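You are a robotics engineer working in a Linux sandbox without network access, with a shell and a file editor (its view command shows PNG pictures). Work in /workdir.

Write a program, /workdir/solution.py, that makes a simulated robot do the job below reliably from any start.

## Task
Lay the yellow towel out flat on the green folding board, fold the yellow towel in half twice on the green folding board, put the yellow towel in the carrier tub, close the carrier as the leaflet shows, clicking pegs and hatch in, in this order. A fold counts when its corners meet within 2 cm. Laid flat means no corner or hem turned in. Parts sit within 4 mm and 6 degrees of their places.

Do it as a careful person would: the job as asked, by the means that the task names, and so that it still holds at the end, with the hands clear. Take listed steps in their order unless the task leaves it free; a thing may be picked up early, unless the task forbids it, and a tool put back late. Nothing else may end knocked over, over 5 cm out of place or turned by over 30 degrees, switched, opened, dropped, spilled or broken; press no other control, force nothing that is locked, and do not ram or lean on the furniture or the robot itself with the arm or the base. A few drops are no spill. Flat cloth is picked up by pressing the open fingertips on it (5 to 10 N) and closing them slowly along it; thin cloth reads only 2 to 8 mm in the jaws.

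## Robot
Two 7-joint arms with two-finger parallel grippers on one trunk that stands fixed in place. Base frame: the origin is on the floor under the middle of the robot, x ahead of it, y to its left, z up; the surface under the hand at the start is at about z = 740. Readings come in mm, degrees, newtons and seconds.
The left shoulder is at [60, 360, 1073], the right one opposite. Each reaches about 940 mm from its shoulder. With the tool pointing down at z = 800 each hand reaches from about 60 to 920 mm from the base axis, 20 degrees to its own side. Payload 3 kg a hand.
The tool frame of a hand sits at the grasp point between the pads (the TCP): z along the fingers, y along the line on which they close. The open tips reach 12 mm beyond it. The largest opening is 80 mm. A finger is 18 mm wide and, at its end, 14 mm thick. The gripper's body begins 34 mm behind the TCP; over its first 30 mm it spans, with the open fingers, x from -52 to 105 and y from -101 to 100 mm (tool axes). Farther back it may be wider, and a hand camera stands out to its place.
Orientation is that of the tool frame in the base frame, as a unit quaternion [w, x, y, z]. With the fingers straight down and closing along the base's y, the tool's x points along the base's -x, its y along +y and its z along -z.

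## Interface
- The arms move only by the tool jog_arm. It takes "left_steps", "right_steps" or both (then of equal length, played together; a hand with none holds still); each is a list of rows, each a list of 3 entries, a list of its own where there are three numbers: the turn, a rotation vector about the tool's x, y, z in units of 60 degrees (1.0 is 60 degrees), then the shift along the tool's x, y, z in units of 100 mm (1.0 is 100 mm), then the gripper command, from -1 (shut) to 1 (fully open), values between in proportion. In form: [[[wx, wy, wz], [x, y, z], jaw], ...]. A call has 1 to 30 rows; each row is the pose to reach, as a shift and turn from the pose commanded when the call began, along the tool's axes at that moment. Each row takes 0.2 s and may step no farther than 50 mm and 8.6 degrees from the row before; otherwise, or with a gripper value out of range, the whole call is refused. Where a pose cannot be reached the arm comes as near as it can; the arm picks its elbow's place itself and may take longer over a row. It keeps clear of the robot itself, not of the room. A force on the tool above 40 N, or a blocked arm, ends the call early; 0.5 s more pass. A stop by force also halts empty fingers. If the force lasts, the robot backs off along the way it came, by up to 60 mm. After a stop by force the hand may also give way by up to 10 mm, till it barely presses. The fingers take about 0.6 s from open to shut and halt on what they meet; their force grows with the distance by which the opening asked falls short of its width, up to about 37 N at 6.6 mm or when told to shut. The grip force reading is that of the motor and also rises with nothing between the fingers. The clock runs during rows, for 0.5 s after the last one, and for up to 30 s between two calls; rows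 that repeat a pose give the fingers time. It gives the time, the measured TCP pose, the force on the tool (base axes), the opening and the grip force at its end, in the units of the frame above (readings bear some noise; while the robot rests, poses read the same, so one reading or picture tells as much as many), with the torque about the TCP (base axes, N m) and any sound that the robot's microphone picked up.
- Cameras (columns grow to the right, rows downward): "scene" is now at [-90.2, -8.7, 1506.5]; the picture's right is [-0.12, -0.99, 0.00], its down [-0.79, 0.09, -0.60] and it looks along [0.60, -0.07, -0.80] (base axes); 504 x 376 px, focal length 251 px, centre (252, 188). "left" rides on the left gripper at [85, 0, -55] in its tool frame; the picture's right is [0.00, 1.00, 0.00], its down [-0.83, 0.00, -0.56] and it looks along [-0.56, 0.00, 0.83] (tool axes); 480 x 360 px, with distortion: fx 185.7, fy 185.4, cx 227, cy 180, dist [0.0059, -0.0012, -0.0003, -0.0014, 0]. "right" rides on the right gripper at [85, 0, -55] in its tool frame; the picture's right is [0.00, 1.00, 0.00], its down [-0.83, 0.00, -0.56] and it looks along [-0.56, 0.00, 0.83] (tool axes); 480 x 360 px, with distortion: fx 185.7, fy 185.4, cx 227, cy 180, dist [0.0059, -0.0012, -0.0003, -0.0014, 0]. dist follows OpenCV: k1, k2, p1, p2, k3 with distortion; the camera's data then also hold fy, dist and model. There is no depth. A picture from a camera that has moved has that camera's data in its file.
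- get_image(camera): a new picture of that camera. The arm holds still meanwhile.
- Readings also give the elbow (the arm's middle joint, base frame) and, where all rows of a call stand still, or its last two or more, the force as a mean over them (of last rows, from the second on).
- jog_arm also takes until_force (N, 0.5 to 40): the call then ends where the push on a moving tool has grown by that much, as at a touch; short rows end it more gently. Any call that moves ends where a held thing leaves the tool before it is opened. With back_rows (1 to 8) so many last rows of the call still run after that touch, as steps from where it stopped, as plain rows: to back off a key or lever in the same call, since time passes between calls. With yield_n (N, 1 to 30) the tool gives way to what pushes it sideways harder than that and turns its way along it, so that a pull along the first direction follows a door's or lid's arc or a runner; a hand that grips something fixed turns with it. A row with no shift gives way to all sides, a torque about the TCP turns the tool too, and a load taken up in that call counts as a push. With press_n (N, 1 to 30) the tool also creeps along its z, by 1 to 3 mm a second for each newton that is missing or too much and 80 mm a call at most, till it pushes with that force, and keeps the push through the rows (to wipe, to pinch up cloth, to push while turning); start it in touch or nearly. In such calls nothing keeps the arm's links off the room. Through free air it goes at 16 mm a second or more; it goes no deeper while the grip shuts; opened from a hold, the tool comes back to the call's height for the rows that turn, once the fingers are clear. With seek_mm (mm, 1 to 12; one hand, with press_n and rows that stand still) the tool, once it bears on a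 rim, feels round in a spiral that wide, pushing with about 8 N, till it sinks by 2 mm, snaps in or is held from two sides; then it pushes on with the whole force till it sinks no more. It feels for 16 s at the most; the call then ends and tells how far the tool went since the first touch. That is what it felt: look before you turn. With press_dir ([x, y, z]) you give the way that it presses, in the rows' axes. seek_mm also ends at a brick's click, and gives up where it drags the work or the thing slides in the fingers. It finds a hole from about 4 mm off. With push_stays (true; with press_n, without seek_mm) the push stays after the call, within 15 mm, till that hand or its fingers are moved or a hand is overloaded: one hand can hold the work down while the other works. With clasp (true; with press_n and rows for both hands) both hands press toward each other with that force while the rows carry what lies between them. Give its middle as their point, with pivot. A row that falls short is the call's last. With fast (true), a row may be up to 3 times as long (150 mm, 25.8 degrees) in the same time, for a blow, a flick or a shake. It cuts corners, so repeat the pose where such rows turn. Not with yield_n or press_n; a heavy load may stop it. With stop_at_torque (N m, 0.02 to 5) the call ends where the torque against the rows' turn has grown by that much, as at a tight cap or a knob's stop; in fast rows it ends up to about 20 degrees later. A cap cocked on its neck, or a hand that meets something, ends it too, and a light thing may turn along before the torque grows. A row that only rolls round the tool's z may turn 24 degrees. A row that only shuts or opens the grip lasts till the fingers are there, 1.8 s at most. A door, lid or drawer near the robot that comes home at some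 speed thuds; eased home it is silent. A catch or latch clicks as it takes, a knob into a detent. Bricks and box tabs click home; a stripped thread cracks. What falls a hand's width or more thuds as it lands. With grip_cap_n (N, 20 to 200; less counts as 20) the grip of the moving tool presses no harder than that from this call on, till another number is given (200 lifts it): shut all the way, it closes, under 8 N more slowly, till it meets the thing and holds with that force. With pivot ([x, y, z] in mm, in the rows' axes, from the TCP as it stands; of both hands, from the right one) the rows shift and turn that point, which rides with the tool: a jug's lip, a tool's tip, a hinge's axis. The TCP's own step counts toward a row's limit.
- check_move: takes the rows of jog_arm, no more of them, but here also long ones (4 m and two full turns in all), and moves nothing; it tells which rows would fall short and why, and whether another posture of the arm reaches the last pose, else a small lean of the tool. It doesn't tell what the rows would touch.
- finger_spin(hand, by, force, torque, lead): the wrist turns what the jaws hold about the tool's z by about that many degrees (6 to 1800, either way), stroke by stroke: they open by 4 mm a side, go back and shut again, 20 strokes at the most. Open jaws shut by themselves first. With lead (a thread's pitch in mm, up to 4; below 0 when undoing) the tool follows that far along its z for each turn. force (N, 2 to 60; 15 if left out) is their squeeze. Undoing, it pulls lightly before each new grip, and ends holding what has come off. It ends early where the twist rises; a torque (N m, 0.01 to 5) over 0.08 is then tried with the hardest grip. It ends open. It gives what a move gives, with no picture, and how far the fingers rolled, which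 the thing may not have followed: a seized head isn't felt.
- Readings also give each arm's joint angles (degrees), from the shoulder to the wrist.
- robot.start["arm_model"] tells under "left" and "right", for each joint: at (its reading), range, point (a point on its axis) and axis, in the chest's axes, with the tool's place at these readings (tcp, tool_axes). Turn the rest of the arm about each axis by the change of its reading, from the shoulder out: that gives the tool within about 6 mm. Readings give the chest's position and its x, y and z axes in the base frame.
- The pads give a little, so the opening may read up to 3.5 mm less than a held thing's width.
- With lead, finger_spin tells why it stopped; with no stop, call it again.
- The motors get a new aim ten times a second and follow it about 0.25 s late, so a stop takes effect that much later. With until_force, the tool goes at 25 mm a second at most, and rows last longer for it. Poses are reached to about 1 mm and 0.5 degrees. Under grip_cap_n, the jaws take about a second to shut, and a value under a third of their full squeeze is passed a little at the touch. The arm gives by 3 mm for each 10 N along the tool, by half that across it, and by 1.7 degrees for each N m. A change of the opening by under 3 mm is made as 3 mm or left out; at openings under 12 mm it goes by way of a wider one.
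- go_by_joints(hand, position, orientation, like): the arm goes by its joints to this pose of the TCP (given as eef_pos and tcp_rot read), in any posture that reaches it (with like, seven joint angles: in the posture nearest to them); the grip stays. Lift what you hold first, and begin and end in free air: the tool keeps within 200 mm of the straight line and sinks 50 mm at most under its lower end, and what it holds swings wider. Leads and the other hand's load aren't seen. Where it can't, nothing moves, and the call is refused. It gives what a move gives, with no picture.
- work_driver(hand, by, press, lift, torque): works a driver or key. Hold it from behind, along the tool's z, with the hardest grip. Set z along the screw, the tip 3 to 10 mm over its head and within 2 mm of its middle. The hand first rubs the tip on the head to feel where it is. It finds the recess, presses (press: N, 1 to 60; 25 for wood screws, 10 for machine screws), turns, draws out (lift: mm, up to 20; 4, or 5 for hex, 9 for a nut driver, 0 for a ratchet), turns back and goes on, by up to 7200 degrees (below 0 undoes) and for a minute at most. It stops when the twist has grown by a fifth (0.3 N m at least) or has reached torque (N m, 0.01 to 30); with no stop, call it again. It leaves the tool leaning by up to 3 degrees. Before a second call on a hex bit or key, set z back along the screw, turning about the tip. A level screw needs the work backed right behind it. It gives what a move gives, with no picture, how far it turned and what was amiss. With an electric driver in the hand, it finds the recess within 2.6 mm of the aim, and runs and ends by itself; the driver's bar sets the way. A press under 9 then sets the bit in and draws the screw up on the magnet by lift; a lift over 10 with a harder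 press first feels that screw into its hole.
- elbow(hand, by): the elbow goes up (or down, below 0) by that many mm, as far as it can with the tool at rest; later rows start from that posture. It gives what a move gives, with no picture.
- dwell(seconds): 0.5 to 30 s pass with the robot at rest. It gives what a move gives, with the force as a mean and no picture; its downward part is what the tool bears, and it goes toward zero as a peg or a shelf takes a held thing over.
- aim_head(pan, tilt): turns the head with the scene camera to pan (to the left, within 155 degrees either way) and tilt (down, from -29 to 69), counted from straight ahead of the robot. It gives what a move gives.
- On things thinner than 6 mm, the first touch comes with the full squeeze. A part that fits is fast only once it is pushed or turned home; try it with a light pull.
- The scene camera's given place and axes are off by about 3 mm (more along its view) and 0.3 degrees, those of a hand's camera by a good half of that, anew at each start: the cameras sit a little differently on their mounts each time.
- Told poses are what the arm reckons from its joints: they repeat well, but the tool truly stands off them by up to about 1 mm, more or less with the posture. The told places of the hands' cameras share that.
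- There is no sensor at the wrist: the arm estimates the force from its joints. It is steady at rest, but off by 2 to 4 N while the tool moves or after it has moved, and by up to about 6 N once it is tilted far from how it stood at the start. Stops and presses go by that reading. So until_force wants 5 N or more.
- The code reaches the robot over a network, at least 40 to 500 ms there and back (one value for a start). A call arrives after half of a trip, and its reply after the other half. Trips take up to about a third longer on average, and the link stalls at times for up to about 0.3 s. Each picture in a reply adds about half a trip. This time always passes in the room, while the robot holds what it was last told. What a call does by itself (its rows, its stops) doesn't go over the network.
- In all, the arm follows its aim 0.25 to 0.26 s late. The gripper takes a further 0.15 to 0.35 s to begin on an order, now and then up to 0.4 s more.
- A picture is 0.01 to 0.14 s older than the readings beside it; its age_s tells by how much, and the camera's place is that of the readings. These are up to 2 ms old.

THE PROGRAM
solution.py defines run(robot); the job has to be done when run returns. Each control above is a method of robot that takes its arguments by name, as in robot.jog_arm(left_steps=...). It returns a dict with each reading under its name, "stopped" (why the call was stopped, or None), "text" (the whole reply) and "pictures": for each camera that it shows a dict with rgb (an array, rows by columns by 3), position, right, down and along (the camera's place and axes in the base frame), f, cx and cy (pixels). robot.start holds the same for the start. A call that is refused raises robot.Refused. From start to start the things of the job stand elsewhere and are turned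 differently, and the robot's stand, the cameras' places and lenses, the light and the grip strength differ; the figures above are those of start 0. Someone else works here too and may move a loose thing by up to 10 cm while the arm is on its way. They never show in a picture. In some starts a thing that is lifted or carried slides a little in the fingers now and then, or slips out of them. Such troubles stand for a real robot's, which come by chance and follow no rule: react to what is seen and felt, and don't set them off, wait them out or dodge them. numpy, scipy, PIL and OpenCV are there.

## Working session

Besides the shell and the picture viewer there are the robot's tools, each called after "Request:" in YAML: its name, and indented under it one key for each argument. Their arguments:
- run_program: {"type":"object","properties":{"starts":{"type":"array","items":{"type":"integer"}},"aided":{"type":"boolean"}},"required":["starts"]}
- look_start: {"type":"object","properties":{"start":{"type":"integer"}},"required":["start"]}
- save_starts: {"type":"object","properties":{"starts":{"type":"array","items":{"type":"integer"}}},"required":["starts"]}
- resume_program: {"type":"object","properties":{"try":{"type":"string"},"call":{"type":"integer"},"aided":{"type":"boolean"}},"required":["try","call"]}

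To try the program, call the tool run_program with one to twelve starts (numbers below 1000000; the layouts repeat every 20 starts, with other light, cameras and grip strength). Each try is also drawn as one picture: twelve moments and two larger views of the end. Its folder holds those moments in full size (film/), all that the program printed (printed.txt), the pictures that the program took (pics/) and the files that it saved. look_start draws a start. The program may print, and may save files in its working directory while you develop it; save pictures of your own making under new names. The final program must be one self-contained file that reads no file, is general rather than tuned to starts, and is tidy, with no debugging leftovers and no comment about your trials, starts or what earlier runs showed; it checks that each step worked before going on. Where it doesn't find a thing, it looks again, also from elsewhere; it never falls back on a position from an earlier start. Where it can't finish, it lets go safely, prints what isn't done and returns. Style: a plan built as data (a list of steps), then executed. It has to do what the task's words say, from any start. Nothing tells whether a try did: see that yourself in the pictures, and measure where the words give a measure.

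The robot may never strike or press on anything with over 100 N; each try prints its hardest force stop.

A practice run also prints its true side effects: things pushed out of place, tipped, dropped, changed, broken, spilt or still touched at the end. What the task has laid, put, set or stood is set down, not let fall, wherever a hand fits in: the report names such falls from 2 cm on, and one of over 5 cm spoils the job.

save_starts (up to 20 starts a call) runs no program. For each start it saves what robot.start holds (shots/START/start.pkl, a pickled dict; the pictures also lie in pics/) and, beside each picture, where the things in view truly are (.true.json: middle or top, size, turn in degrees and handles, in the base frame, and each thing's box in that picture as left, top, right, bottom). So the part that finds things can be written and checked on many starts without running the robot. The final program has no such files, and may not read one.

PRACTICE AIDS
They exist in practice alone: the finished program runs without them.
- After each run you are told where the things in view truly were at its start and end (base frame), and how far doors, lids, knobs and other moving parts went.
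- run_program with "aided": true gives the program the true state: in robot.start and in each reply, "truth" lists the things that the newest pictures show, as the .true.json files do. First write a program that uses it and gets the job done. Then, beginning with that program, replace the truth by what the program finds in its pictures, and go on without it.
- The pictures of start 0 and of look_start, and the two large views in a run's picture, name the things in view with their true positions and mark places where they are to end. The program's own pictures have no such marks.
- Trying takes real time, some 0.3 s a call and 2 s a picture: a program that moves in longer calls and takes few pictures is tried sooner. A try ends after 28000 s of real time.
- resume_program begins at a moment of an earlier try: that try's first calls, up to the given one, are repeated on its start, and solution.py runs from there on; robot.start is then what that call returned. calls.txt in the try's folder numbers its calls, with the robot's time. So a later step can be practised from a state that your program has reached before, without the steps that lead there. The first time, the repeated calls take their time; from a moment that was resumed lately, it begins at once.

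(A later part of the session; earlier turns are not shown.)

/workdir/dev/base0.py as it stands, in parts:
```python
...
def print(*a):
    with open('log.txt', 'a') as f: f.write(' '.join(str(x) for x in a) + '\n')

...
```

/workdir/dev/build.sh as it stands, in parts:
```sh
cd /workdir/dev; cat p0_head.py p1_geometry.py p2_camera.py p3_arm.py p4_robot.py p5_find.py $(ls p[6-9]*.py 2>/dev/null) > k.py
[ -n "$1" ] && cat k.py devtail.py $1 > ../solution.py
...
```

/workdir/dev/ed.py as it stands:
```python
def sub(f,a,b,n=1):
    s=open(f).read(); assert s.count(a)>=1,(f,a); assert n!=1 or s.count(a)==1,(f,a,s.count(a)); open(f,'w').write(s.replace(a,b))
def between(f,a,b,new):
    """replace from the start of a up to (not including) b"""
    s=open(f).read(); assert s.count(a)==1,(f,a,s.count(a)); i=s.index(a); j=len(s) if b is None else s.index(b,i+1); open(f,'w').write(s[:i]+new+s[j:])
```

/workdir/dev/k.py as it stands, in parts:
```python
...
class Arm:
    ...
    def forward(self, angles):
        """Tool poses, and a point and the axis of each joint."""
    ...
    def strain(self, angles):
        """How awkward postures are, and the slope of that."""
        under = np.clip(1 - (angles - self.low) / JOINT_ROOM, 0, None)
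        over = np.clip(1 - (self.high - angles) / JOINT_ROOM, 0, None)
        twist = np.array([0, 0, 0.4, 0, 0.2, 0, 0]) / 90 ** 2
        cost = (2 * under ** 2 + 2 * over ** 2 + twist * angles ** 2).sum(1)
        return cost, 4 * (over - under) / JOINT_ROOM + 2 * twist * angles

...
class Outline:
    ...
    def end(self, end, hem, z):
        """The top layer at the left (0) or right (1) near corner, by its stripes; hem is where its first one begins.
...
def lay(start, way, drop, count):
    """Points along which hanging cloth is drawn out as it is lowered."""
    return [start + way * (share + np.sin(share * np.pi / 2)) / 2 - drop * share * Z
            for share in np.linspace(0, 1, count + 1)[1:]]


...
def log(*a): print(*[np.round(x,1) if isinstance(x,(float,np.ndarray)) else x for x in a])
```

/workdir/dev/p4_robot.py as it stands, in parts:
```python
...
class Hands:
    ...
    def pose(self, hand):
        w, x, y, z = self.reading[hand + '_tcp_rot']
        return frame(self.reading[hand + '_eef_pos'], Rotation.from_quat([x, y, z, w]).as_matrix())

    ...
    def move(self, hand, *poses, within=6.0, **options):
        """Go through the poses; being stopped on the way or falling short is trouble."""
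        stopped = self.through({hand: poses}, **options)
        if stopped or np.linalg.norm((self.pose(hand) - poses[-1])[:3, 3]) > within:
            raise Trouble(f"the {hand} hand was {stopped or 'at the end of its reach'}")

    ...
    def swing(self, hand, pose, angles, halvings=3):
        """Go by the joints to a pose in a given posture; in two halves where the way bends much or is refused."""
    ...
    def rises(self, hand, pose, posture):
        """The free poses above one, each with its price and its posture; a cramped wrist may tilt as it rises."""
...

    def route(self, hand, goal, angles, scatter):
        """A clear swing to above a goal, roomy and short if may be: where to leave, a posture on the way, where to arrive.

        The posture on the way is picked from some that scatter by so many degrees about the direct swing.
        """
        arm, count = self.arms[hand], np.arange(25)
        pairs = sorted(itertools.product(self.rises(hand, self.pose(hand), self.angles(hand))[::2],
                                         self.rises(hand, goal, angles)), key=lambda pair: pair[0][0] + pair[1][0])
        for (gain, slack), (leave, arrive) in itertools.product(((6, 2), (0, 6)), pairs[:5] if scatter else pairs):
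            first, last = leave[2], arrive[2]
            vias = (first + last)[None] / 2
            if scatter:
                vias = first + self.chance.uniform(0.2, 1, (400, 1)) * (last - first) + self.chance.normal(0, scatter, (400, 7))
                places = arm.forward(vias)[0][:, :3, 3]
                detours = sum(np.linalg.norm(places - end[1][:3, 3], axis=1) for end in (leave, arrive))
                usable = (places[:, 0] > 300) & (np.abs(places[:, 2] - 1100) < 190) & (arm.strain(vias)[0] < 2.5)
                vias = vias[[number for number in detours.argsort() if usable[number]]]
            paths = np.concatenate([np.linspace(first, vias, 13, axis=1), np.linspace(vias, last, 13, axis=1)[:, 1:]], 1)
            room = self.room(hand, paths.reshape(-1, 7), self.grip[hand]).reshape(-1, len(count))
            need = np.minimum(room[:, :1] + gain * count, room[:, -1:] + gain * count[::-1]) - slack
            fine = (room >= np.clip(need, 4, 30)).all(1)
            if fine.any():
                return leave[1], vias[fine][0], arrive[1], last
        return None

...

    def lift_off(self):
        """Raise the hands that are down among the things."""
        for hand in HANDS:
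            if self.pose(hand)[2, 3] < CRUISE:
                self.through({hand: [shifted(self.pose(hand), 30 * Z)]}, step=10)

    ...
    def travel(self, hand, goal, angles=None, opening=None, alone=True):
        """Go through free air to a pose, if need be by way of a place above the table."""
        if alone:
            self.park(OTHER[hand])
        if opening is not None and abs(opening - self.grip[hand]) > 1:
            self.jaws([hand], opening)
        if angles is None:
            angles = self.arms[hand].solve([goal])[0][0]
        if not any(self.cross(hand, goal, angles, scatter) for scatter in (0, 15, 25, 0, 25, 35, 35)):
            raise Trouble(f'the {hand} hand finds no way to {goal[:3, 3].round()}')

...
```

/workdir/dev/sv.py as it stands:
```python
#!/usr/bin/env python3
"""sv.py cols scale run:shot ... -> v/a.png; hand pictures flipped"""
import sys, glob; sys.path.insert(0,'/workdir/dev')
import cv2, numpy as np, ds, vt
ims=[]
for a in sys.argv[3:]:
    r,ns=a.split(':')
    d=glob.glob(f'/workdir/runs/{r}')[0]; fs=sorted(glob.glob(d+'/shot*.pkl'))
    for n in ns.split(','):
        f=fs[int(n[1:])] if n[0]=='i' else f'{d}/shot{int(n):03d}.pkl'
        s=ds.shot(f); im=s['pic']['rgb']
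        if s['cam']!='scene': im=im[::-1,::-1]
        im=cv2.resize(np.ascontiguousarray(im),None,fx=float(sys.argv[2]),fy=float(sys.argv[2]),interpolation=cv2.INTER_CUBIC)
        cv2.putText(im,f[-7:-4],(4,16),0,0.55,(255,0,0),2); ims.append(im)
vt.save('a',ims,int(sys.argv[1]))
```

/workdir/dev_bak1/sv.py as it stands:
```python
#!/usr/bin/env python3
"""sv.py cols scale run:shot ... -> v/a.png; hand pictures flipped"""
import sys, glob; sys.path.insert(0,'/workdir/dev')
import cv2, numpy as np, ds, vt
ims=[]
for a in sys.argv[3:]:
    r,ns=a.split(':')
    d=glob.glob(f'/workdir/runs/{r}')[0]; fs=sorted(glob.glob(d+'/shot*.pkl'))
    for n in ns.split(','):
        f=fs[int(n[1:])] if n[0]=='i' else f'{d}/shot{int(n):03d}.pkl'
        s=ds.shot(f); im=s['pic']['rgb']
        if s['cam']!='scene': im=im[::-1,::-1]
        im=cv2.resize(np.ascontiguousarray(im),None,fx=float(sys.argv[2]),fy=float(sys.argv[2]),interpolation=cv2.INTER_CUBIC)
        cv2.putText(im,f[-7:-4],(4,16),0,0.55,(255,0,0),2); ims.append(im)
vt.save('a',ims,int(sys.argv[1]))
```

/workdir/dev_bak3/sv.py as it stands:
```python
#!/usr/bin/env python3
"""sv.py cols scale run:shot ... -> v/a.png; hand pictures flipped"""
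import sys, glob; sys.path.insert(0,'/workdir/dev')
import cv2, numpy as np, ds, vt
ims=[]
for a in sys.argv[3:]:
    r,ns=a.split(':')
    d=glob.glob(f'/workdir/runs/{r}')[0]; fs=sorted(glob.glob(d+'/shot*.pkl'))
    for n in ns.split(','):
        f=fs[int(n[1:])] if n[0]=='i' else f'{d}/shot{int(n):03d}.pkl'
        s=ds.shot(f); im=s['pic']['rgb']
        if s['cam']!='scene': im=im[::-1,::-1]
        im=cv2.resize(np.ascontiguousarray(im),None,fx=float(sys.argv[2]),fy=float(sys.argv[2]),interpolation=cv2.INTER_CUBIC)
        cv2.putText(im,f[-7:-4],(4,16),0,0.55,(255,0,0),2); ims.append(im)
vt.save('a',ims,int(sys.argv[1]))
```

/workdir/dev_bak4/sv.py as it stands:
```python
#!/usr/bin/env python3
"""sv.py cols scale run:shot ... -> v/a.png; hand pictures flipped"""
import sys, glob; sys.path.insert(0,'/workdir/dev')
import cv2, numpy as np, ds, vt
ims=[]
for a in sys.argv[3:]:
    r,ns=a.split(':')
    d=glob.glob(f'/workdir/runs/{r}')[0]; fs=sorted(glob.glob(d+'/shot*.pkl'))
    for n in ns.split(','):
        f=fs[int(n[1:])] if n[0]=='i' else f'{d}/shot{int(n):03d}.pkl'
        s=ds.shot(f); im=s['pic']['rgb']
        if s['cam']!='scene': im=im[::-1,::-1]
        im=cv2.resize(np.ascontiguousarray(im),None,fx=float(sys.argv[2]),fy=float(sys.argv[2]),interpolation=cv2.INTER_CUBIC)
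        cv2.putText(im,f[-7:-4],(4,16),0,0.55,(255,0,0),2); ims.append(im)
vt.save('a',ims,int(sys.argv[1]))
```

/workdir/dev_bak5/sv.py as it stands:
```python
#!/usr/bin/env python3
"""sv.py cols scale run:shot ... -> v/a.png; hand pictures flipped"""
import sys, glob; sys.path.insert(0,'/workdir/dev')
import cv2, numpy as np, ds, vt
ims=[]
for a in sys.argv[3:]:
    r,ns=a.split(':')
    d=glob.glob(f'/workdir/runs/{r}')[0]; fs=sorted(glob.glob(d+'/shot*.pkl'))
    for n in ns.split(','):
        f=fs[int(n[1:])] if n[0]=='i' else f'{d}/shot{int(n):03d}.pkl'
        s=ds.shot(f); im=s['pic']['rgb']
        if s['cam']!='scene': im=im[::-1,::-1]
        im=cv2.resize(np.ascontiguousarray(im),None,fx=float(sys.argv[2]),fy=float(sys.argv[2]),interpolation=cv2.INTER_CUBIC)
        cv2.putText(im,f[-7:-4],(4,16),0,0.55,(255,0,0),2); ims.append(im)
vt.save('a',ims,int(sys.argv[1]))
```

View /workdir/v/a.png

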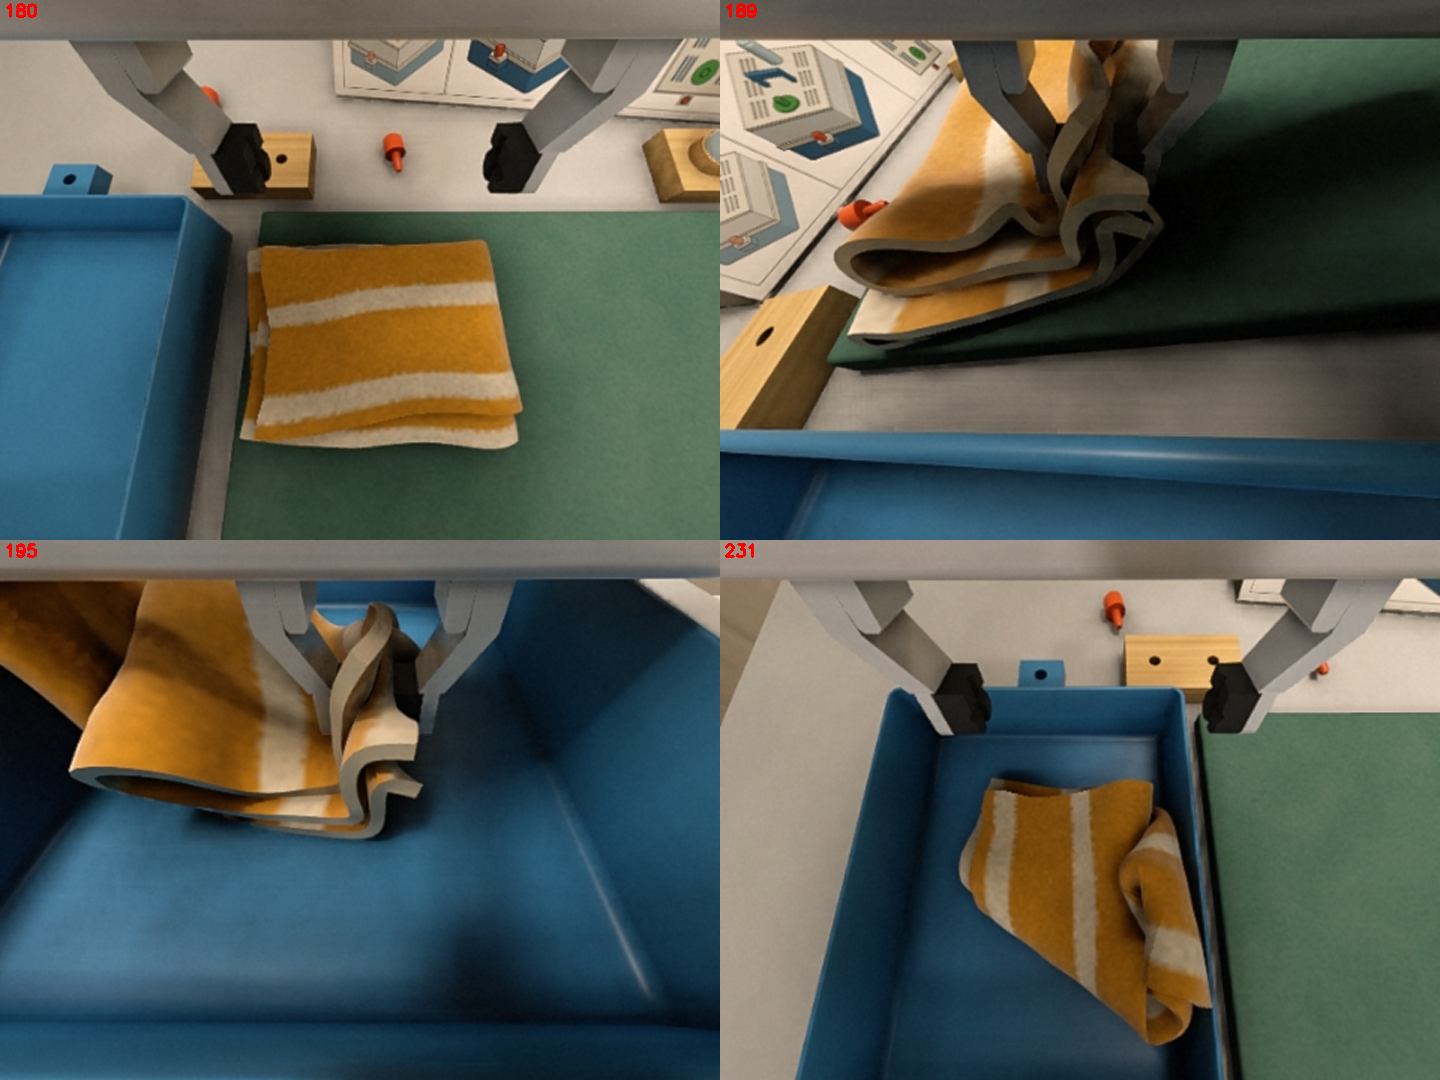

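```bash
cd /workdir/dev; for r in 041 042 045; do for d in ../runs/${r}_start*; do echo -n "$(basename $d) "; awk '/TRUE4/{t=$0} /^STOW/{f=1; split(t,a," "); printf "%s %s %s | %s ", a[5],a[7],a[9], $NF} f&&/ op /{for(i=1;i<=NF;i++) if($i=="op") printf "%s ", $(i+1)} /SNAP laid/{exit}' $d/log.txt; echo; done; done; grep -E '^(==|LAYERS|   TRUE2|   TRUE4|TOP|AIM)' ../runs/045_start88/log.txt | head -24 | cut -c1-150
```

```text
041_start60 [-6,1,7] [1,6,13] [-1,-5,18] | 13.7 12.2 11.5 11.5 11.5 
041_start61 [-13,0,5] [-4,4,12] [-5,-8,18] | 12.5 11.5 9.8 9.8 9.8 
041_start62 [-5,1,7] [4,2,13] [2,-7,19] | 13.0 11.8 11.5 11.5 11.5 
041_start63 [-8,1,7] [1,3,13] [-1,-6,19] | 13.1 12.4 11.7 11.7 11.7 
041_start64 [-10,-1,5] [-5,5,12] [-11,-9,18] | 13.8 10.8 10.2 10.2 10.2 
041_start65 [-9,0,6] [-2,5,13] [-1,-5,18] | 12.9 11.5 10.8 10.8 10.8 
041_start66 [-4,6,7] [1,5,13] [-3,-4,19] | 12.2 11.4 10.9 10.9 10.9 
041_start67 [-4,1,6] [1,8,12] [-2,-5,18] | 13.0 11.4 10.8 10.8 10.8 
041_start68 [-8,0,7] [0,7,13] [-3,-7,20] | 12.7 11.1 10.5 10.5 10.5 
041_start69 [-7,2,7] [0,1,13] [-2,-9,18] | 13.3 11.8 11.5 11.5 11.5 
041_start70 [-10,0,6] [-3,5,13] [-6,-7,18] | 13.8 11.5 10.6 10.6 10.6 
041_start71 [-7,6,7] [-5,0,13] [-3,-6,20] | 11.7 10.4 9.7 9.7 9.7 
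042_start72 [-5,7,12] [-5,2,16] [-4,-3,21] | 11.9 10.7 10.1 10.1 10.1 
042_start73 [4,6,5] [0,-6,12] [0,-13,19] | 12.0 11.3 10.8 10.8 10.8 
042_start74 [-11,1,6] [-5,5,12] [-6,-4,18] | 11.3 10.1 9.5 9.5 9.5 
042_start75 [-9,1,8] [0,2,13] [0,-7,19] | 12.4 11.2 10.5 10.5 10.5 
042_start76 [-6,0,7] [5,1,13] [3,-9,18] | 11.5 10.5 10.1 10.1 10.1 
042_start77 [-10,1,7] [-3,2,13] [-4,-6,19] | 12.1 10.9 10.5 10.5 10.5 
042_start78 [-5,2,7] [4,10,13] [4,-2,19] | 11.8 11.0 10.6 10.6 10.6 
042_start79 [-10,-2,8] [2,5,13] [-2,-8,18] | 12.9 12.2 11.4 11.4 11.8 
042_start80 [-5,0,8] [4,2,13] [0,-8,18] | 12.6 11.5 10.9 10.9 10.9 
042_start81 [-10,5,9] [-5,-5,13] [-6,-11,18] | 12.1 11.0 10.3 10.3 10.3 
042_start83 [-8,0,10] [0,10,15] [-1,-3,20] | 12.0 11.0 9.6 9.6 9.6 
042_start86 [-8,5,8] [-3,1,13] [-4,-6,19] | 12.7 11.6 10.8 10.8 10.8 
045_start101 [-2,7,8] [2,-8,12] [5,-15,20] | 12.0 11.2 10.9 10.9 10.9 
045_start103 [-9,0,7] [0,9,13] [-2,-3,19] | 11.6 10.4 10.0 10.0 9.6 
045_start104 [-12,0,8] [0,4,13] [-5,-6,18] | 13.1 11.0 10.4 10.4 10.4 
045_start105 [-5,2,6] [6,10,13] [4,-1,18] | 11.9 11.3 10.8 10.8 10.8 
045_start106 [-8,2,6] [1,6,12] [-2,-3,18] | 11.9 11.2 10.4 10.4 10.4 
045_start110 [-8,0,6] [0,5,13] [-4,-8,18] | 13.0 11.3 10.9 10.9 10.9 
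045_start82 [-11,4,5] [-4,1,17] [-8,-5,22] | 12.4 11.1 10.5 10.5 10.5 
045_start88 [-12,-1,6] [-9,1,12] [-8,-10,18] | 10.4 9.6 9.2 9.2 9.2 
045_start92 [-8,0,10] [-1,9,16] [-4,-3,21] | 12.6 11.5 11.1 11.1 11.1 
045_start94 [-10,0,5] [-2,8,12] [-9,-6,18] | 13.3 11.3 10.5 10.5 10.5 
045_start97 [-9,0,6] [-1,9,12] [-4,-4,18] | 12.5 11.4 10.8 10.8 10.8 
045_start98 [-10,0,8] [1,9,13] [-1,-3,19] | 11.8 10.7 10.4 10.4 10.4 
== find the things 0
== lay the towel out flat on the board 9
== fold the towel in half 69
== bring the corners of the first fold together 84
   TRUE2 B [[431,290],[450,-67]] T-B [[-13,4],[-10,9]]
LAYERS [418.6,288.8] 0.0 9.7 [439.2,-56.1] 0.0 8.4
   TRUE2 B [[432,291],[451,-67]] T-B [[-6,8],[-9,13]]
LAYERS [427.2,293.7] 0.0 9.8 [441.7,-51.8] 0.0 11.7
== make room for the second fold 111
== fold the towel in half again 137
AIM [427.2,293.7] 0.0 [427.7,280.7]
== bring the corners of the second fold together 150
   TRUE4 BL [430,289,759] TL [-9,1,6] TR [-6,4,12] BR [2,-3,19] GAP 11.7
TOP [434.8,286.4,778.] 6.5 6.1 miss [-7.1,-5.7,0.]
   TRUE4 BL [430,289,759] TL [-12,-1,6] TR [-9,1,12] BR [-8,-10,18] GAP 12.8
TOP [425.3,278.,778.] 6.2 11.9 miss [2.5,2.8,0.]
== put the towel in the tub 175
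   TRUE4 BL [430,289,759] TL [-12,-1,6] TR [-9,1,12] BR [-8,-10,18] GAP 12.8
   TRUE4 BL [437,276,768] TL [3,7,5] TR [1,8,17] BR [10,2,36] GAP 10.8
== see that the towel lies in the tub 199
== set the cover on the tub 231
== click the near peg in 255
== click the near peg in 306
== click the near peg in 349
```

```bash
cd /workdir/dev; for r in 041 042 045; do for d in ../runs/${r}_start*; do echo -n "$(basename $d) "; awk '/TRUE2/{printf "%s ", $NF} /^LAYERS/{printf "(%s,%s) ", $3,$6} /^AIM/{exit}' $d/log.txt; awk '/TRUE4/{printf "=> %s %s %s", $5,$7,$9; exit}' $d/log.txt;  echo; done; done
```

```text
041_start60 [[-3,8],[-2,9]] (0.0,0.0) [[2,10],[0,11]] (0.0,0.0) => [-6,1,7] [1,6,13] [-1,-5,18]
041_start61 [[-13,8],[-6,12]] (0.0,0.0) [[-6,11],[-4,14]] (0.0,0.0) => [-13,0,5] [-4,4,12] [-5,-8,18]
041_start62 [[-6,6],[-2,8]] (0.0,0.0) [[1,10],[0,11]] (0.0,0.0) => [-5,1,7] [4,2,13] [2,-7,19]
041_start63 [[-8,6],[-3,8]] (0.0,0.0) [[0,11],[0,12]] (0.0,0.0) => [-8,1,7] [1,3,13] [-1,-6,19]
041_start64 [[-14,5],[-2,9]] (0.0,0.0) [[-5,10],[2,11]] (0.0,0.0) => [-10,-1,5] [-5,5,12] [-11,-9,18]
041_start65 [[-9,6],[-6,8]] (0.0,0.0) [[-2,10],[-4,12]] (0.0,0.0) => [-9,0,6] [-2,5,13] [-1,-5,18]
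041_start66 [[-7,7],[-4,8]] (0.0,0.0) [[0,12],[-1,13]] (0.0,0.0) => [-4,6,7] [1,5,13] [-3,-4,19]
041_start67 [[8,10],[-3,9]] (0.0,0.0) [[11,12],[0,13]] (11.1,0.0) [[2,13],[0,13]] (0.0,0.0) => [-4,1,6] [1,8,12] [-2,-5,18]
041_start68 [[-6,6],[-10,10]] (0.0,0.0) [[-1,9],[-8,12]] (0.0,0.0) => [-7,1,7] [2,8,13] [6,-2,19]
041_start69 [[-7,5],[-4,8]] (0.0,0.0) [[-1,11],[0,12]] (0.0,0.0) => [-7,2,7] [0,1,13] [-2,-9,18]
041_start70 [[-12,5],[-3,8]] (0.0,0.0) [[-4,8],[1,11]] (0.0,0.0) => [-10,0,6] [-3,5,13] [-6,-7,18]
041_start71 [[-5,8],[-14,11]] (0.0,0.0) [[1,12],[-12,13]] (0.0,0.0) => [-1,8,7] [2,3,13] [10,-2,20]
042_start72 [[-9,5],[-5,11]] (0.0,0.0) [[-2,7],[-3,13]] (0.0,0.0) => [-5,7,12] [-5,2,16] [-4,-3,21]
042_start73 [[10,9],[-5,12]] (7.0,0.0) [[9,10],[-3,13]] (5.4,0.0) => [4,6,5] [0,-6,12] [0,-13,19]
042_start74 [[-12,6],[-5,9]] (0.0,0.0) [[-4,10],[-2,12]] (0.0,0.0) => [-11,1,6] [-5,5,12] [-6,-4,18]
042_start75 [[-11,4],[-6,9]] (0.0,0.0) [[-5,6],[-3,12]] (0.0,0.0) => [-9,1,8] [0,2,13] [0,-7,19]
042_start76 [[-5,6],[-4,8]] (0.0,0.0) [[2,11],[-2,13]] (0.0,0.0) => [-6,0,7] [5,1,13] [3,-9,18]
042_start77 [[-8,7],[-4,10]] (0.0,0.0) [[-3,9],[-1,11]] (0.0,0.0) => [-10,1,7] [-3,2,13] [-4,-6,19]
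042_start78 [[-5,8],[-10,10]] (0.0,0.0) [[2,13],[-7,13]] (0.0,0.0) => [-5,2,7] [4,10,13] [4,-2,19]
042_start79 [[-10,5],[-2,10]] (0.0,0.0) [[-3,9],[1,11]] (0.0,0.0) => [-10,-2,8] [2,5,13] [-2,-8,18]
042_start80 [[-6,6],[-3,9]] (0.0,0.0) [[1,9],[-1,11]] (0.0,0.0) => [-5,0,8] [4,2,13] [0,-8,18]
042_start81 [[-12,8],[-4,12]] (0.0,0.0) [[-7,8],[-2,12]] (0.0,0.0) => [-10,5,9] [-5,-5,13] [-6,-11,18]
042_start83 [[-5,5],[-7,10]] (0.0,0.0) [[0,9],[-5,11]] (0.0,0.0) => [-8,0,10] [0,10,15] [-1,-3,20]
042_start86 [[-12,5],[-5,7]] (0.0,0.0) [[-4,11],[-1,13]] (0.0,0.0) => [-8,5,8] [-3,1,13] [-4,-6,19]
045_start101 [[-6,4],[-9,10]] (0.0,0.0) [[-1,8],[-7,13]] (0.0,0.0) => [-2,7,8] [2,-8,12] [5,-15,20]
045_start103 [[-10,6],[-4,9]] (0.0,0.0) [[-2,11],[-3,12]] (0.0,0.0) => [-9,0,7] [0,9,13] [-2,-3,19]
045_start104 [[-12,7],[0,11]] (0.0,0.0) [[-8,8],[3,11]] (0.0,0.0) => [-12,0,8] [0,4,13] [-5,-6,18]
045_start105 [[-6,7],[-4,10]] (0.0,0.0) [[0,11],[-1,12]] (0.0,0.0) => [-5,2,6] [6,10,13] [4,-1,18]
045_start106 [[-11,7],[-1,9]] (0.0,0.0) [[-4,8],[1,10]] (0.0,0.0) => [-8,2,6] [1,6,12] [-2,-3,18]
045_start110 [[-11,5],[-3,6]] (0.0,0.0) [[-2,10],[0,11]] (0.0,0.0) => [-8,0,6] [0,5,13] [-4,-8,18]
045_start82 [[-12,6],[-6,8]] (0.0,0.0) [[-3,14],[-5,14]] (0.0,0.0) => [-8,4,5] [0,1,17] [1,-6,21]
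045_start88 [[-13,4],[-10,9]] (0.0,0.0) [[-6,8],[-9,13]] (0.0,0.0) => [-9,1,6] [-6,4,12] [2,-3,19]
045_start92 [[-10,3],[-2,7]] (0.0,0.0) [[-1,8],[1,12]] (0.0,0.0) => [-8,0,10] [-1,9,16] [-4,-3,21]
045_start94 [[-12,5],[-2,8]] (0.0,0.0) [[-5,8],[1,12]] (0.0,0.0) => [-10,0,5] [-2,8,12] [-9,-6,18]
045_start97 [[-12,3],[-2,9]] (0.0,0.0) [[-5,8],[1,11]] (0.0,0.0) => [-9,0,6] [-1,9,12] [-4,-4,18]
045_start98 [[-13,5],[-7,9]] (0.0,0.0) [[-4,9],[-5,13]] (0.0,0.0) => [-10,0,8] [1,9,13] [-1,-3,19]
```

```bash
cd /workdir/dev; for d in ../runs/045_start* ../runs/042_start7[23] ../runs/042_start81; do echo "$(basename $d) "; awk '/TRUE2/{t=$0} /^AIM/{f=1; print t, $0} /put the towel/{exit} f&&/TRUE4|^TOP/{printf "%s", $0; if($1=="TOP") print ""}' $d/log.txt | sed 's/  */ /g'; done
```

```text
045_start101 
 TRUE2 B [[474,147],[477,-212]] T-B [[-1,8],[-7,13]] AIM [473.4,143.] 0.0 [473.2,130.]
 TRUE4 BL [472,144,759] TL [-2,7,8] TR [2,-8,12] BR [5,-15,20] GAP 23.1TOP [478.2,131.,778.] 4.5 21.3 miss [-5.,-1.,0.]
045_start103 
 TRUE2 B [[449,98],[439,-258]] T-B [[-2,11],[-3,12]] AIM [447.7,105.6] 0.0 [447.2,92.7]
 TRUE4 BL [448,94,759] TL [-9,0,7] TR [0,9,13] BR [-2,-3,19] GAP 12.7TOP [449.7,90.2,778.] 6.1 11.0 miss [-2.5,2.4,0.]
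045_start104 
 TRUE2 B [[464,144],[456,-212]] T-B [[-8,8],[3,11]] AIM [459.5,149.6] 0.0 [459.3,136.6]
 TRUE4 BL [461,140,759] TL [-12,0,8] TR [0,4,13] BR [-5,-6,18] GAP 12.6TOP [459.5,133.1,778.] 6.6 9.4 miss [-0.2,3.5,0.]
045_start105 
 TRUE2 B [[530,293],[526,-64]] T-B [[0,11],[-1,12]] AIM [533.2,302.6] 0.0 [532.8,289.7]
 TRUE4 BL [527,289,759] TL [-5,2,6] TR [6,10,13] BR [4,-1,18] GAP 13.6TOP [535.5,289.6,778.] 6.5 11.5 miss [-2.7,0.1,0.]
045_start106 
 TRUE2 B [[483,96],[460,-258]] T-B [[-4,8],[1,10]] AIM [481.1,99.5] 0.0 [480.3,86.5]
 TRUE4 BL [481,94,759] TL [-8,2,6] TR [1,6,12] BR [-2,-3,18] GAP 9.8TOP [483.7,89.,778.] 7.4 10.3 miss [-3.4,-2.5,0.]
045_start110 
 TRUE2 B [[457,149],[432,-206]] T-B [[-2,10],[0,11]] AIM [454.4,154.9] 0.0 [453.4,141.9]
 TRUE4 BL [455,146,759] TL [-8,0,6] TR [0,5,13] BR [-4,-8,18] GAP 13.6TOP [454.4,137.4,778.] 6.3 12.1 miss [-1.,4.5,0.]
045_start82 
 TRUE2 B [[527,292],[521,-63]] T-B [[-3,14],[-5,14]] AIM [525.4,301.6] 0.0 [525.,288.6]
 TRUE4 BL [526,293,759] TL [-8,4,5] TR [0,1,17] BR [1,-6,21] GAP 13.5TOP [531.1,287.3,778.] 6.9 10.7 miss [-6.2,1.3,0.]
 TRUE4 BL [526,293,759] TL [-11,4,5] TR [-4,1,17] BR [-8,-5,22] GAP 11.7TOP [522.9,288.5,778.] 7.9 9.7 miss [2.1,0.2,0.]
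045_start88 
 TRUE2 B [[432,291],[451,-67]] T-B [[-6,8],[-9,13]] AIM [427.2,293.7] 0.0 [427.7,280.7]
 TRUE4 BL [430,289,759] TL [-9,1,6] TR [-6,4,12] BR [2,-3,19] GAP 11.7TOP [434.8,286.4,778.] 6.5 6.1 miss [-7.1,-5.7,0.]
 TRUE4 BL [430,289,759] TL [-12,-1,6] TR [-9,1,12] BR [-8,-10,18] GAP 12.8TOP [425.3,278.,778.] 6.2 11.9 miss [2.5,2.8,0.]
045_start92 
 TRUE2 B [[504,243],[500,-113]] T-B [[-1,8],[1,12]] AIM [501.6,252.3] 0.0 [501.5,239.3]
 TRUE4 BL [502,242,759] TL [-8,0,10] TR [-1,9,16] BR [-4,-3,21] GAP 12.4TOP [500.9,240.7,778.] 7.6 11.1 miss [0.6,-1.4,0.]
045_start94 
 TRUE2 B [[483,298],[464,-59]] T-B [[-5,8],[1,12]] AIM [479.6,301.8] 0.0 [478.9,288.8]
 TRUE4 BL [481,295,759] TL [-10,0,5] TR [-2,8,12] BR [-9,-6,18] GAP 15.7TOP [476.8,289.9,778.] 8.6 12.3 miss [2.1,-1.1,0.]
045_start97 
 TRUE2 B [[423,200],[408,-156]] T-B [[-5,8],[1,11]] AIM [420.,204.] 0.0 [419.5,191.]
 TRUE4 BL [420,195,759] TL [-9,0,6] TR [-1,9,12] BR [-4,-4,18] GAP 13.3TOP [418.6,191.8,778.] 6.3 11.8 miss [0.9,-0.9,0.]
045_start98 
 TRUE2 B [[445,240],[448,-116]] T-B [[-4,9],[-5,13]] AIM [441.6,247.8] 0.0 [441.6,234.8]
 TRUE4 BL [444,237,759] TL [-10,0,8] TR [1,9,13] BR [-1,-3,19] GAP 14.2TOP [447.4,234.3,778.] 7.7 13.0 miss [-5.8,0.5,0.]
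042_start72 
 TRUE2 B [[504,240],[503,-116]] T-B [[-2,7],[-3,13]] AIM [501.3,245.9] 0.0 [501.3,232.9]
 TRUE4 BL [504,241,759] TL [-5,7,12] TR [-5,2,16] BR [-4,-3,21] GAP 10.0TOP [503.9,237.8,778.] 7.2 10.5 miss [-2.6,-4.9,0.]
042_start73 
 TRUE2 B [[427,202],[428,-155]] T-B [[9,10],[-3,13]] AIM [433.4,203.8] 5.4 [430.4,190.8]
 TRUE4 BL [427,202,759] TL [4,6,5] TR [0,-6,12] BR [0,-13,19] GAP 19.4TOP [429.1,193.,778.] 5.2 12.5 miss [1.3,-2.2,0.]
042_start81 
 TRUE2 B [[474,146],[462,-210]] T-B [[-7,8],[-2,12]] AIM [469.6,151.8] 0.0 [469.3,138.8]
 TRUE4 BL [474,146,759] TL [-10,5,9] TR [-5,-5,13] BR [-6,-11,18] GAP 16.5TOP [470.5,136.,778.] 5.6 16.8 miss [-1.2,2.8,0.]
```

```bash
cd /workdir/dev; grep -B3 -E '^(LAYERS|TOP)' ../runs/045_start101/log.txt | cut -c1-170; for d in ../runs/04[125]_start*; do awk -v n=$(basename $d) '/TRUE2/{t=$0} /^LAYERS/{l=$0} /^AIM/{print n, t, l; exit}' $d/log.txt; done > /tmp/lay.txt; python3 - <<'E'
import re,numpy as np
for l in open('/tmp/lay.txt'):
    n=l.split()[0]; v=[float(x) for x in re.findall(r'-?\d+\.?\d*', l.split(' B ')[1])]
    B=np.array(v[:4]).reshape(2,2); T=B+np.array(v[4:8]).reshape(2,2)
    print(n[-7:], (np.array(v[8:10])-T[0]).round(), round(v[11]-v[5]), (np.array(v[12:14])-T[1]).round(), round(v[15]-v[7]), end=' | ')
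E
```

```text
#81 picture right
SHAPE [[469,148],[468,-205],[598,-214],[592,154]] len [353,130,369,124] blunt [1.6,1.5,0.9,1.1] hid 0.0 area 47.6
   TRUE2 B [[472,147],[476,-212]] T-B [[-6,4],[-9,10]]
LAYERS [466.2,142.4] 0.0 8.8 [465.9,-200.] 0.0 8.2
--
#99 picture right
SHAPE [[478,153],[473,-206],[599,-213],[595,154]] len [359,126,368,118] blunt [1.7,1.6,0.8,1.2] hid 0.0 area 47.0
   TRUE2 B [[474,147],[477,-212]] T-B [[-1,8],[-7,13]]
LAYERS [473.4,143.] 0.0 11.4 [468.2,-196.3] 0.0 11.3
--
#119 picture left
SHAPE [[471,150],[449,-28],[588,-37],[597,152]] len [179,139,190,126] blunt [1.2,1.4,1.3,1.2] hid 0.0 area 25.7
   TRUE4 BL [472,144,759] TL [-2,7,8] TR [2,-8,12] BR [5,-15,20] GAP 23.1
TOP [478.2,131.,778.] 4.5 21.3 miss [-5.,-1.,0.]
start60 [-1. -7.] 0 [-3.  2.] 0 | start61 [-1. -6.] 0 [-3.  4.] -2 | start62 [ 0. -5.] 0 [-3.  4.] 0 | start63 [ 1. -4.] -2 [-3.  4.] 0 | start64 [ 0. -7.] 0 [-4.  4.] 0 | start65 [ 0. -5.] -1 [-3.  2.] 0 | start66 [ 0. -5.] -3 [-0.  2.] -1 | start67 [-3. -5.] -3 [-4.  4.] -1 | start68 [-0. -5.] 0 [-2.  4.] 0 | start69 [ 1. -7.] -1 [-3.  1.] -1 | start70 [ 2. -4.] 1 [-3.  2.] 0 | start71 [-1. -5.] -3 [-1.  1.] -4 | start72 [-1. -1.] 3 [0. 2.] -1 | start73 [-3. -8.] 0 [0. 3.] -1 | start74 [ 1. -3.] 0 [-0.  3.] 0 | start75 [ 2. -4.] 3 [-1.  4.] 0 | start76 [-1. -6.] -1 [-2.  2.] -2 | start77 [ 0. -5.] 0 [-3.  4.] 1 | start78 [ 0. -6.] -3 [-2.  4.] -1 | start79 [ 2. -4.] 0 [-3.  3.] 1 | start80 [ 0. -4.] 0 [-1.  4.] 0 | start81 [ 3. -2.] 1 [1. 1.] 0 | start83 [-1. -2.] 1 [-3.  6.] 0 | start86 [ 3. -5.] -2 [-0.  2.] -2 | tart101 [  0. -12.] 3 [-2.  3.] -2 | tart103 [ 1. -3.] -2 [-2.  4.] -1 | tart104 [ 4. -2.] 1 [-6.  4.] 1 | tart105 [ 3. -1.] -1 [-2.  6.] 0 | tart106 [ 2. -4.] 1 [-2.  3.] 0 | tart110 [-1. -4.] 0 [-6.  6.] 0 | start82 [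 1. -4.] -5 [-1. -0.] -5 | start88 [ 1. -5.] 2 [-0.  2.] -1 | start92 [-1.  1.] 2 [-2.  3.] 0 | start94 [ 2. -4.] 2 [-3.  3.] -1 | start97 [ 2. -4.] 1 [-3.  4.] 1 | start98 [ 1. -1.] 0 [-2.  5.] -1 | 
```

```bash
cd /workdir/dev; python3 sv.py 2 1.5 045_start101:81 045_start101:99 045_start101:119 045_start103:$(grep -B3 '^LAYERS' ../runs/045_start103/log.txt | grep picture | tail -1 | sed 's/#\([0-9]*\).*/\1/')
```

```text
(no output)
```

View /workdir/v/a.png

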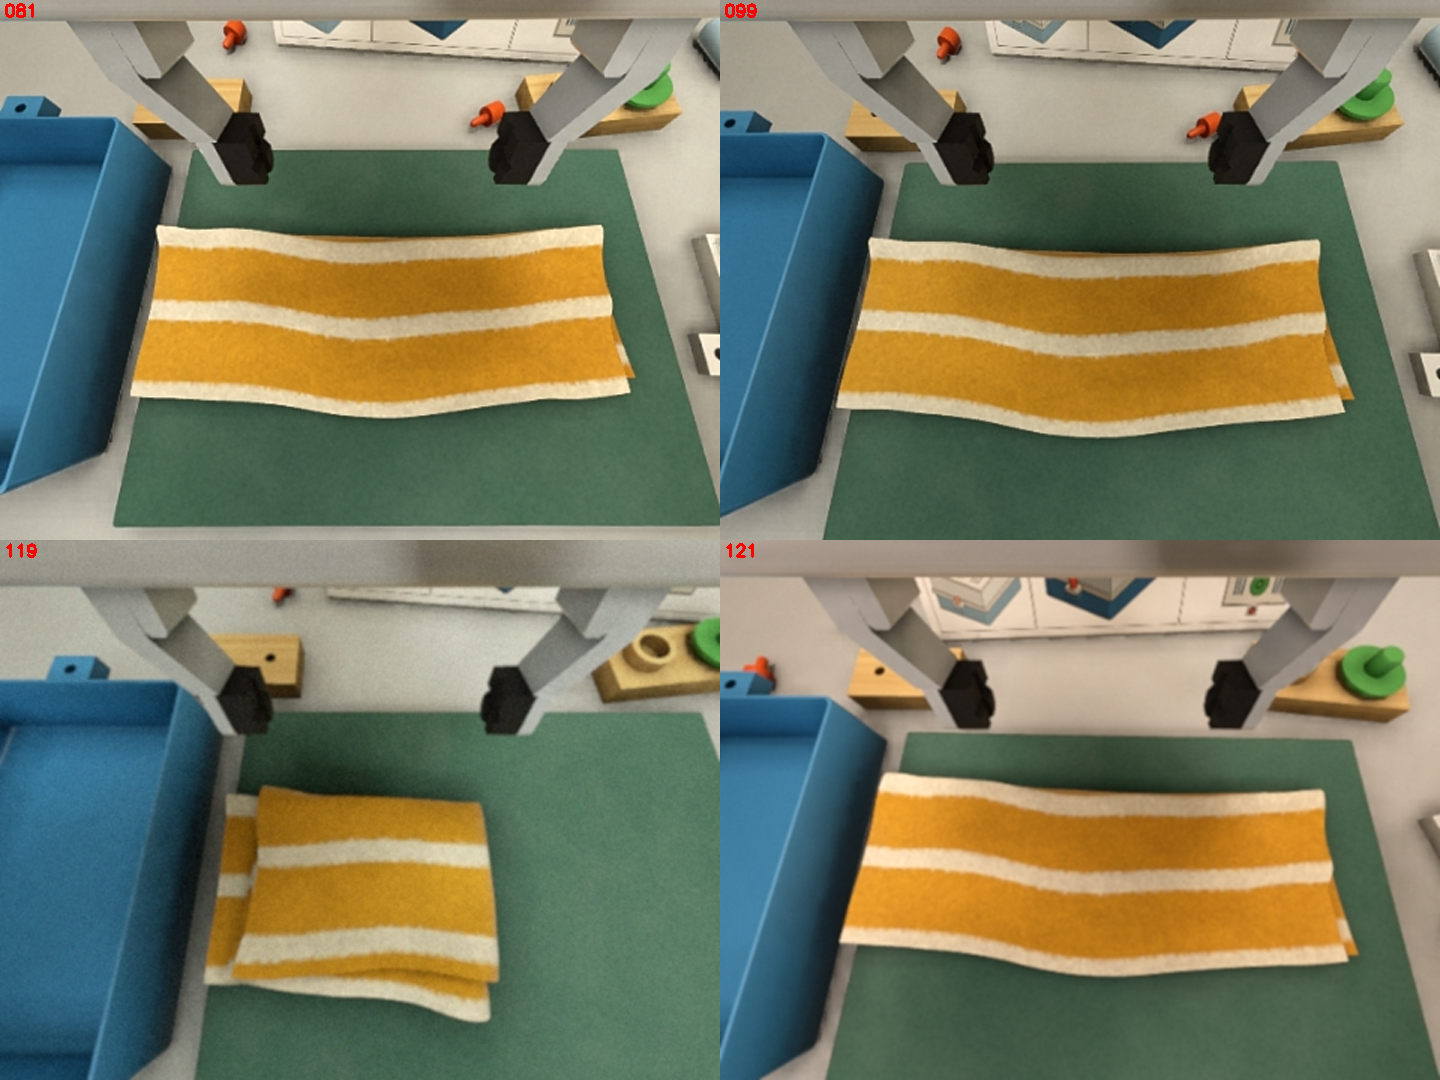

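```bash
cd /workdir/dev; cat t65.py; cat t35.py | head -40; python3 - <<'E'
from ed import *
between('p4_robot.py', '    def route(self', '    def lift_off', '''    def clear(self, hand, first, vias, last, gain, count):
        """Those postures by way of which a swing keeps clear, gaining so much room for each mm away from its ends."""
        angles = np.concatenate([np.linspace(first, vias, count, axis=1), np.linspace(vias, last, count, axis=1)], 1)
        room = self.room(hand, angles.reshape(-1, 7), self.grip[hand]).reshape(-1, 2 * count)
        places = self.arms[hand].forward(angles.reshape(-1, 7))[0][:, :3, 3].reshape(-1, 2 * count, 3)
        need = np.minimum(*(room[:, [end]] + gain * np.linalg.norm(places - places[:, [end]], axis=2) for end in (0, -1)))
        return vias[(room >= np.clip(need - 4, 4, 30)).all(1)]

    def route(self, hand, goal, angles, scatter, gain):
        """A clear and short swing to above a goal: where to leave, a posture on the way, where and how to arrive.

        The posture on the way is picked from some that scatter by so many degrees about the direct swing.
        """
        arm = self.arms[hand]
        pairs = sorted(itertools.product(self.rises(hand, self.pose(hand), self.angles(hand))[::2],
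                                         self.rises(hand, goal, angles)), key=lambda pair: pair[0][0] + pair[1][0])
        for (_, leave, first), (_, arrive, last) in pairs[:5] if scatter else pairs:
            vias = (first + last)[None] / 2
            if scatter:
                vias = first + self.chance.uniform(0.2, 1, (400, 1)) * (last - first) + self.chance.normal(0, scatter, (400, 7))
                places = arm.forward(vias)[0][:, :3, 3]
                detours = sum(np.linalg.norm(places - end[:3, 3], axis=1) for end in (leave, arrive))
                usable = (places[:, 0] > 300) & (np.abs(places[:, 2] - 1100) < 190) & (arm.strain(vias)[0] < 2.5)
                vias = vias[[number for number in detours.argsort() if usable[number]]]
            for count in (12, 80):
                vias = self.clear(hand, first, vias, last, gain, count)[:25] if len(vias) else vias
            if len(vias):
                return leave, vias[0], arrive, last
        return None

    def cross(self, hand, goal, angles, scatter, gain):
        """Go up, across by the joints, and down to a pose; tells whether there was a way."""
        route = self.route(hand, goal, angles, scatter, gain)
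        if not route:
            return False
        leave, via, arrive, last = route
        if gain < 0.2: log('   gain', gain * 100)
        if leave[2, 3] > self.pose(hand)[2, 3] + 3:
            self.move(hand, leave, within=40)
        try:
            if scatter:
                log('   via', via.round())
                self.swing(hand, self.arms[hand].forward(via[None])[0][0], via)
            self.swing(hand, arrive, last)
        except self.robot.Refused:
            log('   refused', arrive[:3, 3], last.round())
            return False
        if arrive[2, 3] > goal[2, 3] + 1:
            self.move(hand, goal, step=30)
        return True

''')
sub('p4_robot.py', "if not any(self.cross(hand, goal, angles, scatter) for scatter in (0, 15, 25, 0, 25, 35, 35)):",
 "if not any(self.cross(hand, goal, angles, scatter, gain) for gain in (0.25, 0.1, 0) for scatter in (0, 15, 25, 35)):")
E
grep -n "def lift_off" p4_robot.py; cat ed.py
```

```text
from t35 import *
import k, sys, time; k.log=lambda *a:None
def put(H,hand,q):
    T=H.arms[hand].forward(q[None])[0][0]; x,y,z,w=Rotation.from_matrix(T[:3,:3]).as_quat()
    H.reading=dict(H.reading,**{hand+'_eef_pos':T[:3,3],hand+'_tcp_rot':[w,x,y,z],hand+'_joint angles':q})
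def go(H,hand,goal,q):
    t=time.time()
    for sc in (0,15,25,25,35,35):
        r=H.route(hand,goal,q,sc)
        if r: return 'sc%d leave %d via %s z%d arrive %d %.1fs'%(sc,r[0][2,3],r[1].round().astype(int).tolist() if sc else '',H.arms[hand].forward(r[1][None])[0][0,2,3],r[2][2,3],time.time()-t)
    return 'FAIL %.1fs'%(time.time()-t)
for n in map(int,sys.argv[1:]):
    H,E,P=world(n); H.things['cover']=P.home('cover'); name='peg near'
    for leg in range(3):
        m=P.plan(name)
        if m.goal is None: break
        H.things[name]=m.goal
    del H.things[name]
    A=H.arms[m.hand]; q=m.take.angles[None]; q,_=A.refine(shifted(m.take.pose,45*Z)[None],q); put(H,m.hand,q[0]); H.grip[m.hand]=0
    H.load[m.hand]=posed(outline_balls('peg'),[np.linalg.inv(m.grip.pose)])[0]
    goal=shifted(m.put.pose,40*Z); qg=A.refine(goal[None],m.put.angles[None])[0][0]
    print(n,m.hand,'%.1f'%m.put.cost,qg.round().astype(int).tolist(),'in:',go(H,m.hand,goal,qg))
    H.load[m.hand]=NO_LOAD; H.things[name]=P.home(name); put(H,m.hand,m.put.angles); H.grip[m.hand]=80
    hand,pose,ang=H.viewpoint(H.things['cover'][:3,3]+73*Z,230,[m.hand],without=['cover'])
    print('      out:',go(H,m.hand,pose,ang),'| park:',go(H,m.hand,H.rest_pose(m.hand),A.solve([H.rest_pose(m.hand)])[0][0]))
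"""offline worlds with a leaflet for all layouts"""
import glob, pickle, json; from k import *; import k, ds; from t10 import world as w0; from t7 import tpose
def world(n):
    H,E,P=w0(n)
    if 'leaflet' not in H.things:
        for r in sorted(glob.glob('/workdir/runs/0[13]*_start*')):
            if int(r.split('start')[1])%20==n:
                for f in sorted(glob.glob(r+'/shot*.pkl'))[:1]:
                    s=ds.shot(f)
                    if s['cam']=='scene':
                        pose=find_leaflet(Picture(s['pic']))
                        if pose is not None: H.things['leaflet']=pose; return H,E,P
    return H,E,P
if __name__=='__main__':
    for n in range(20):
        H,E,P=world(n); t=H.things['tub'][:2,3]; print(n,t,*[(k_[:3]+k_[4:7],(v[:2,3]-t).round().astype(int).tolist()) for k_,v in H.things.items() if k_!='tub'])
206:    def lift_off(self):
def sub(f,a,b,n=1):
    s=open(f).read(); assert s.count(a)>=1,(f,a); assert n!=1 or s.count(a)==1,(f,a,s.count(a)); open(f,'w').write(s.replace(a,b))
def between(f,a,b,new):
    """replace from the start of a up to (not including) b"""
    s=open(f).read(); assert s.count(a)==1,(f,a,s.count(a)); i=s.index(a); j=len(s) if b is None else s.index(b,i+1); open(f,'w').write(s[:i]+new+s[j:])
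```

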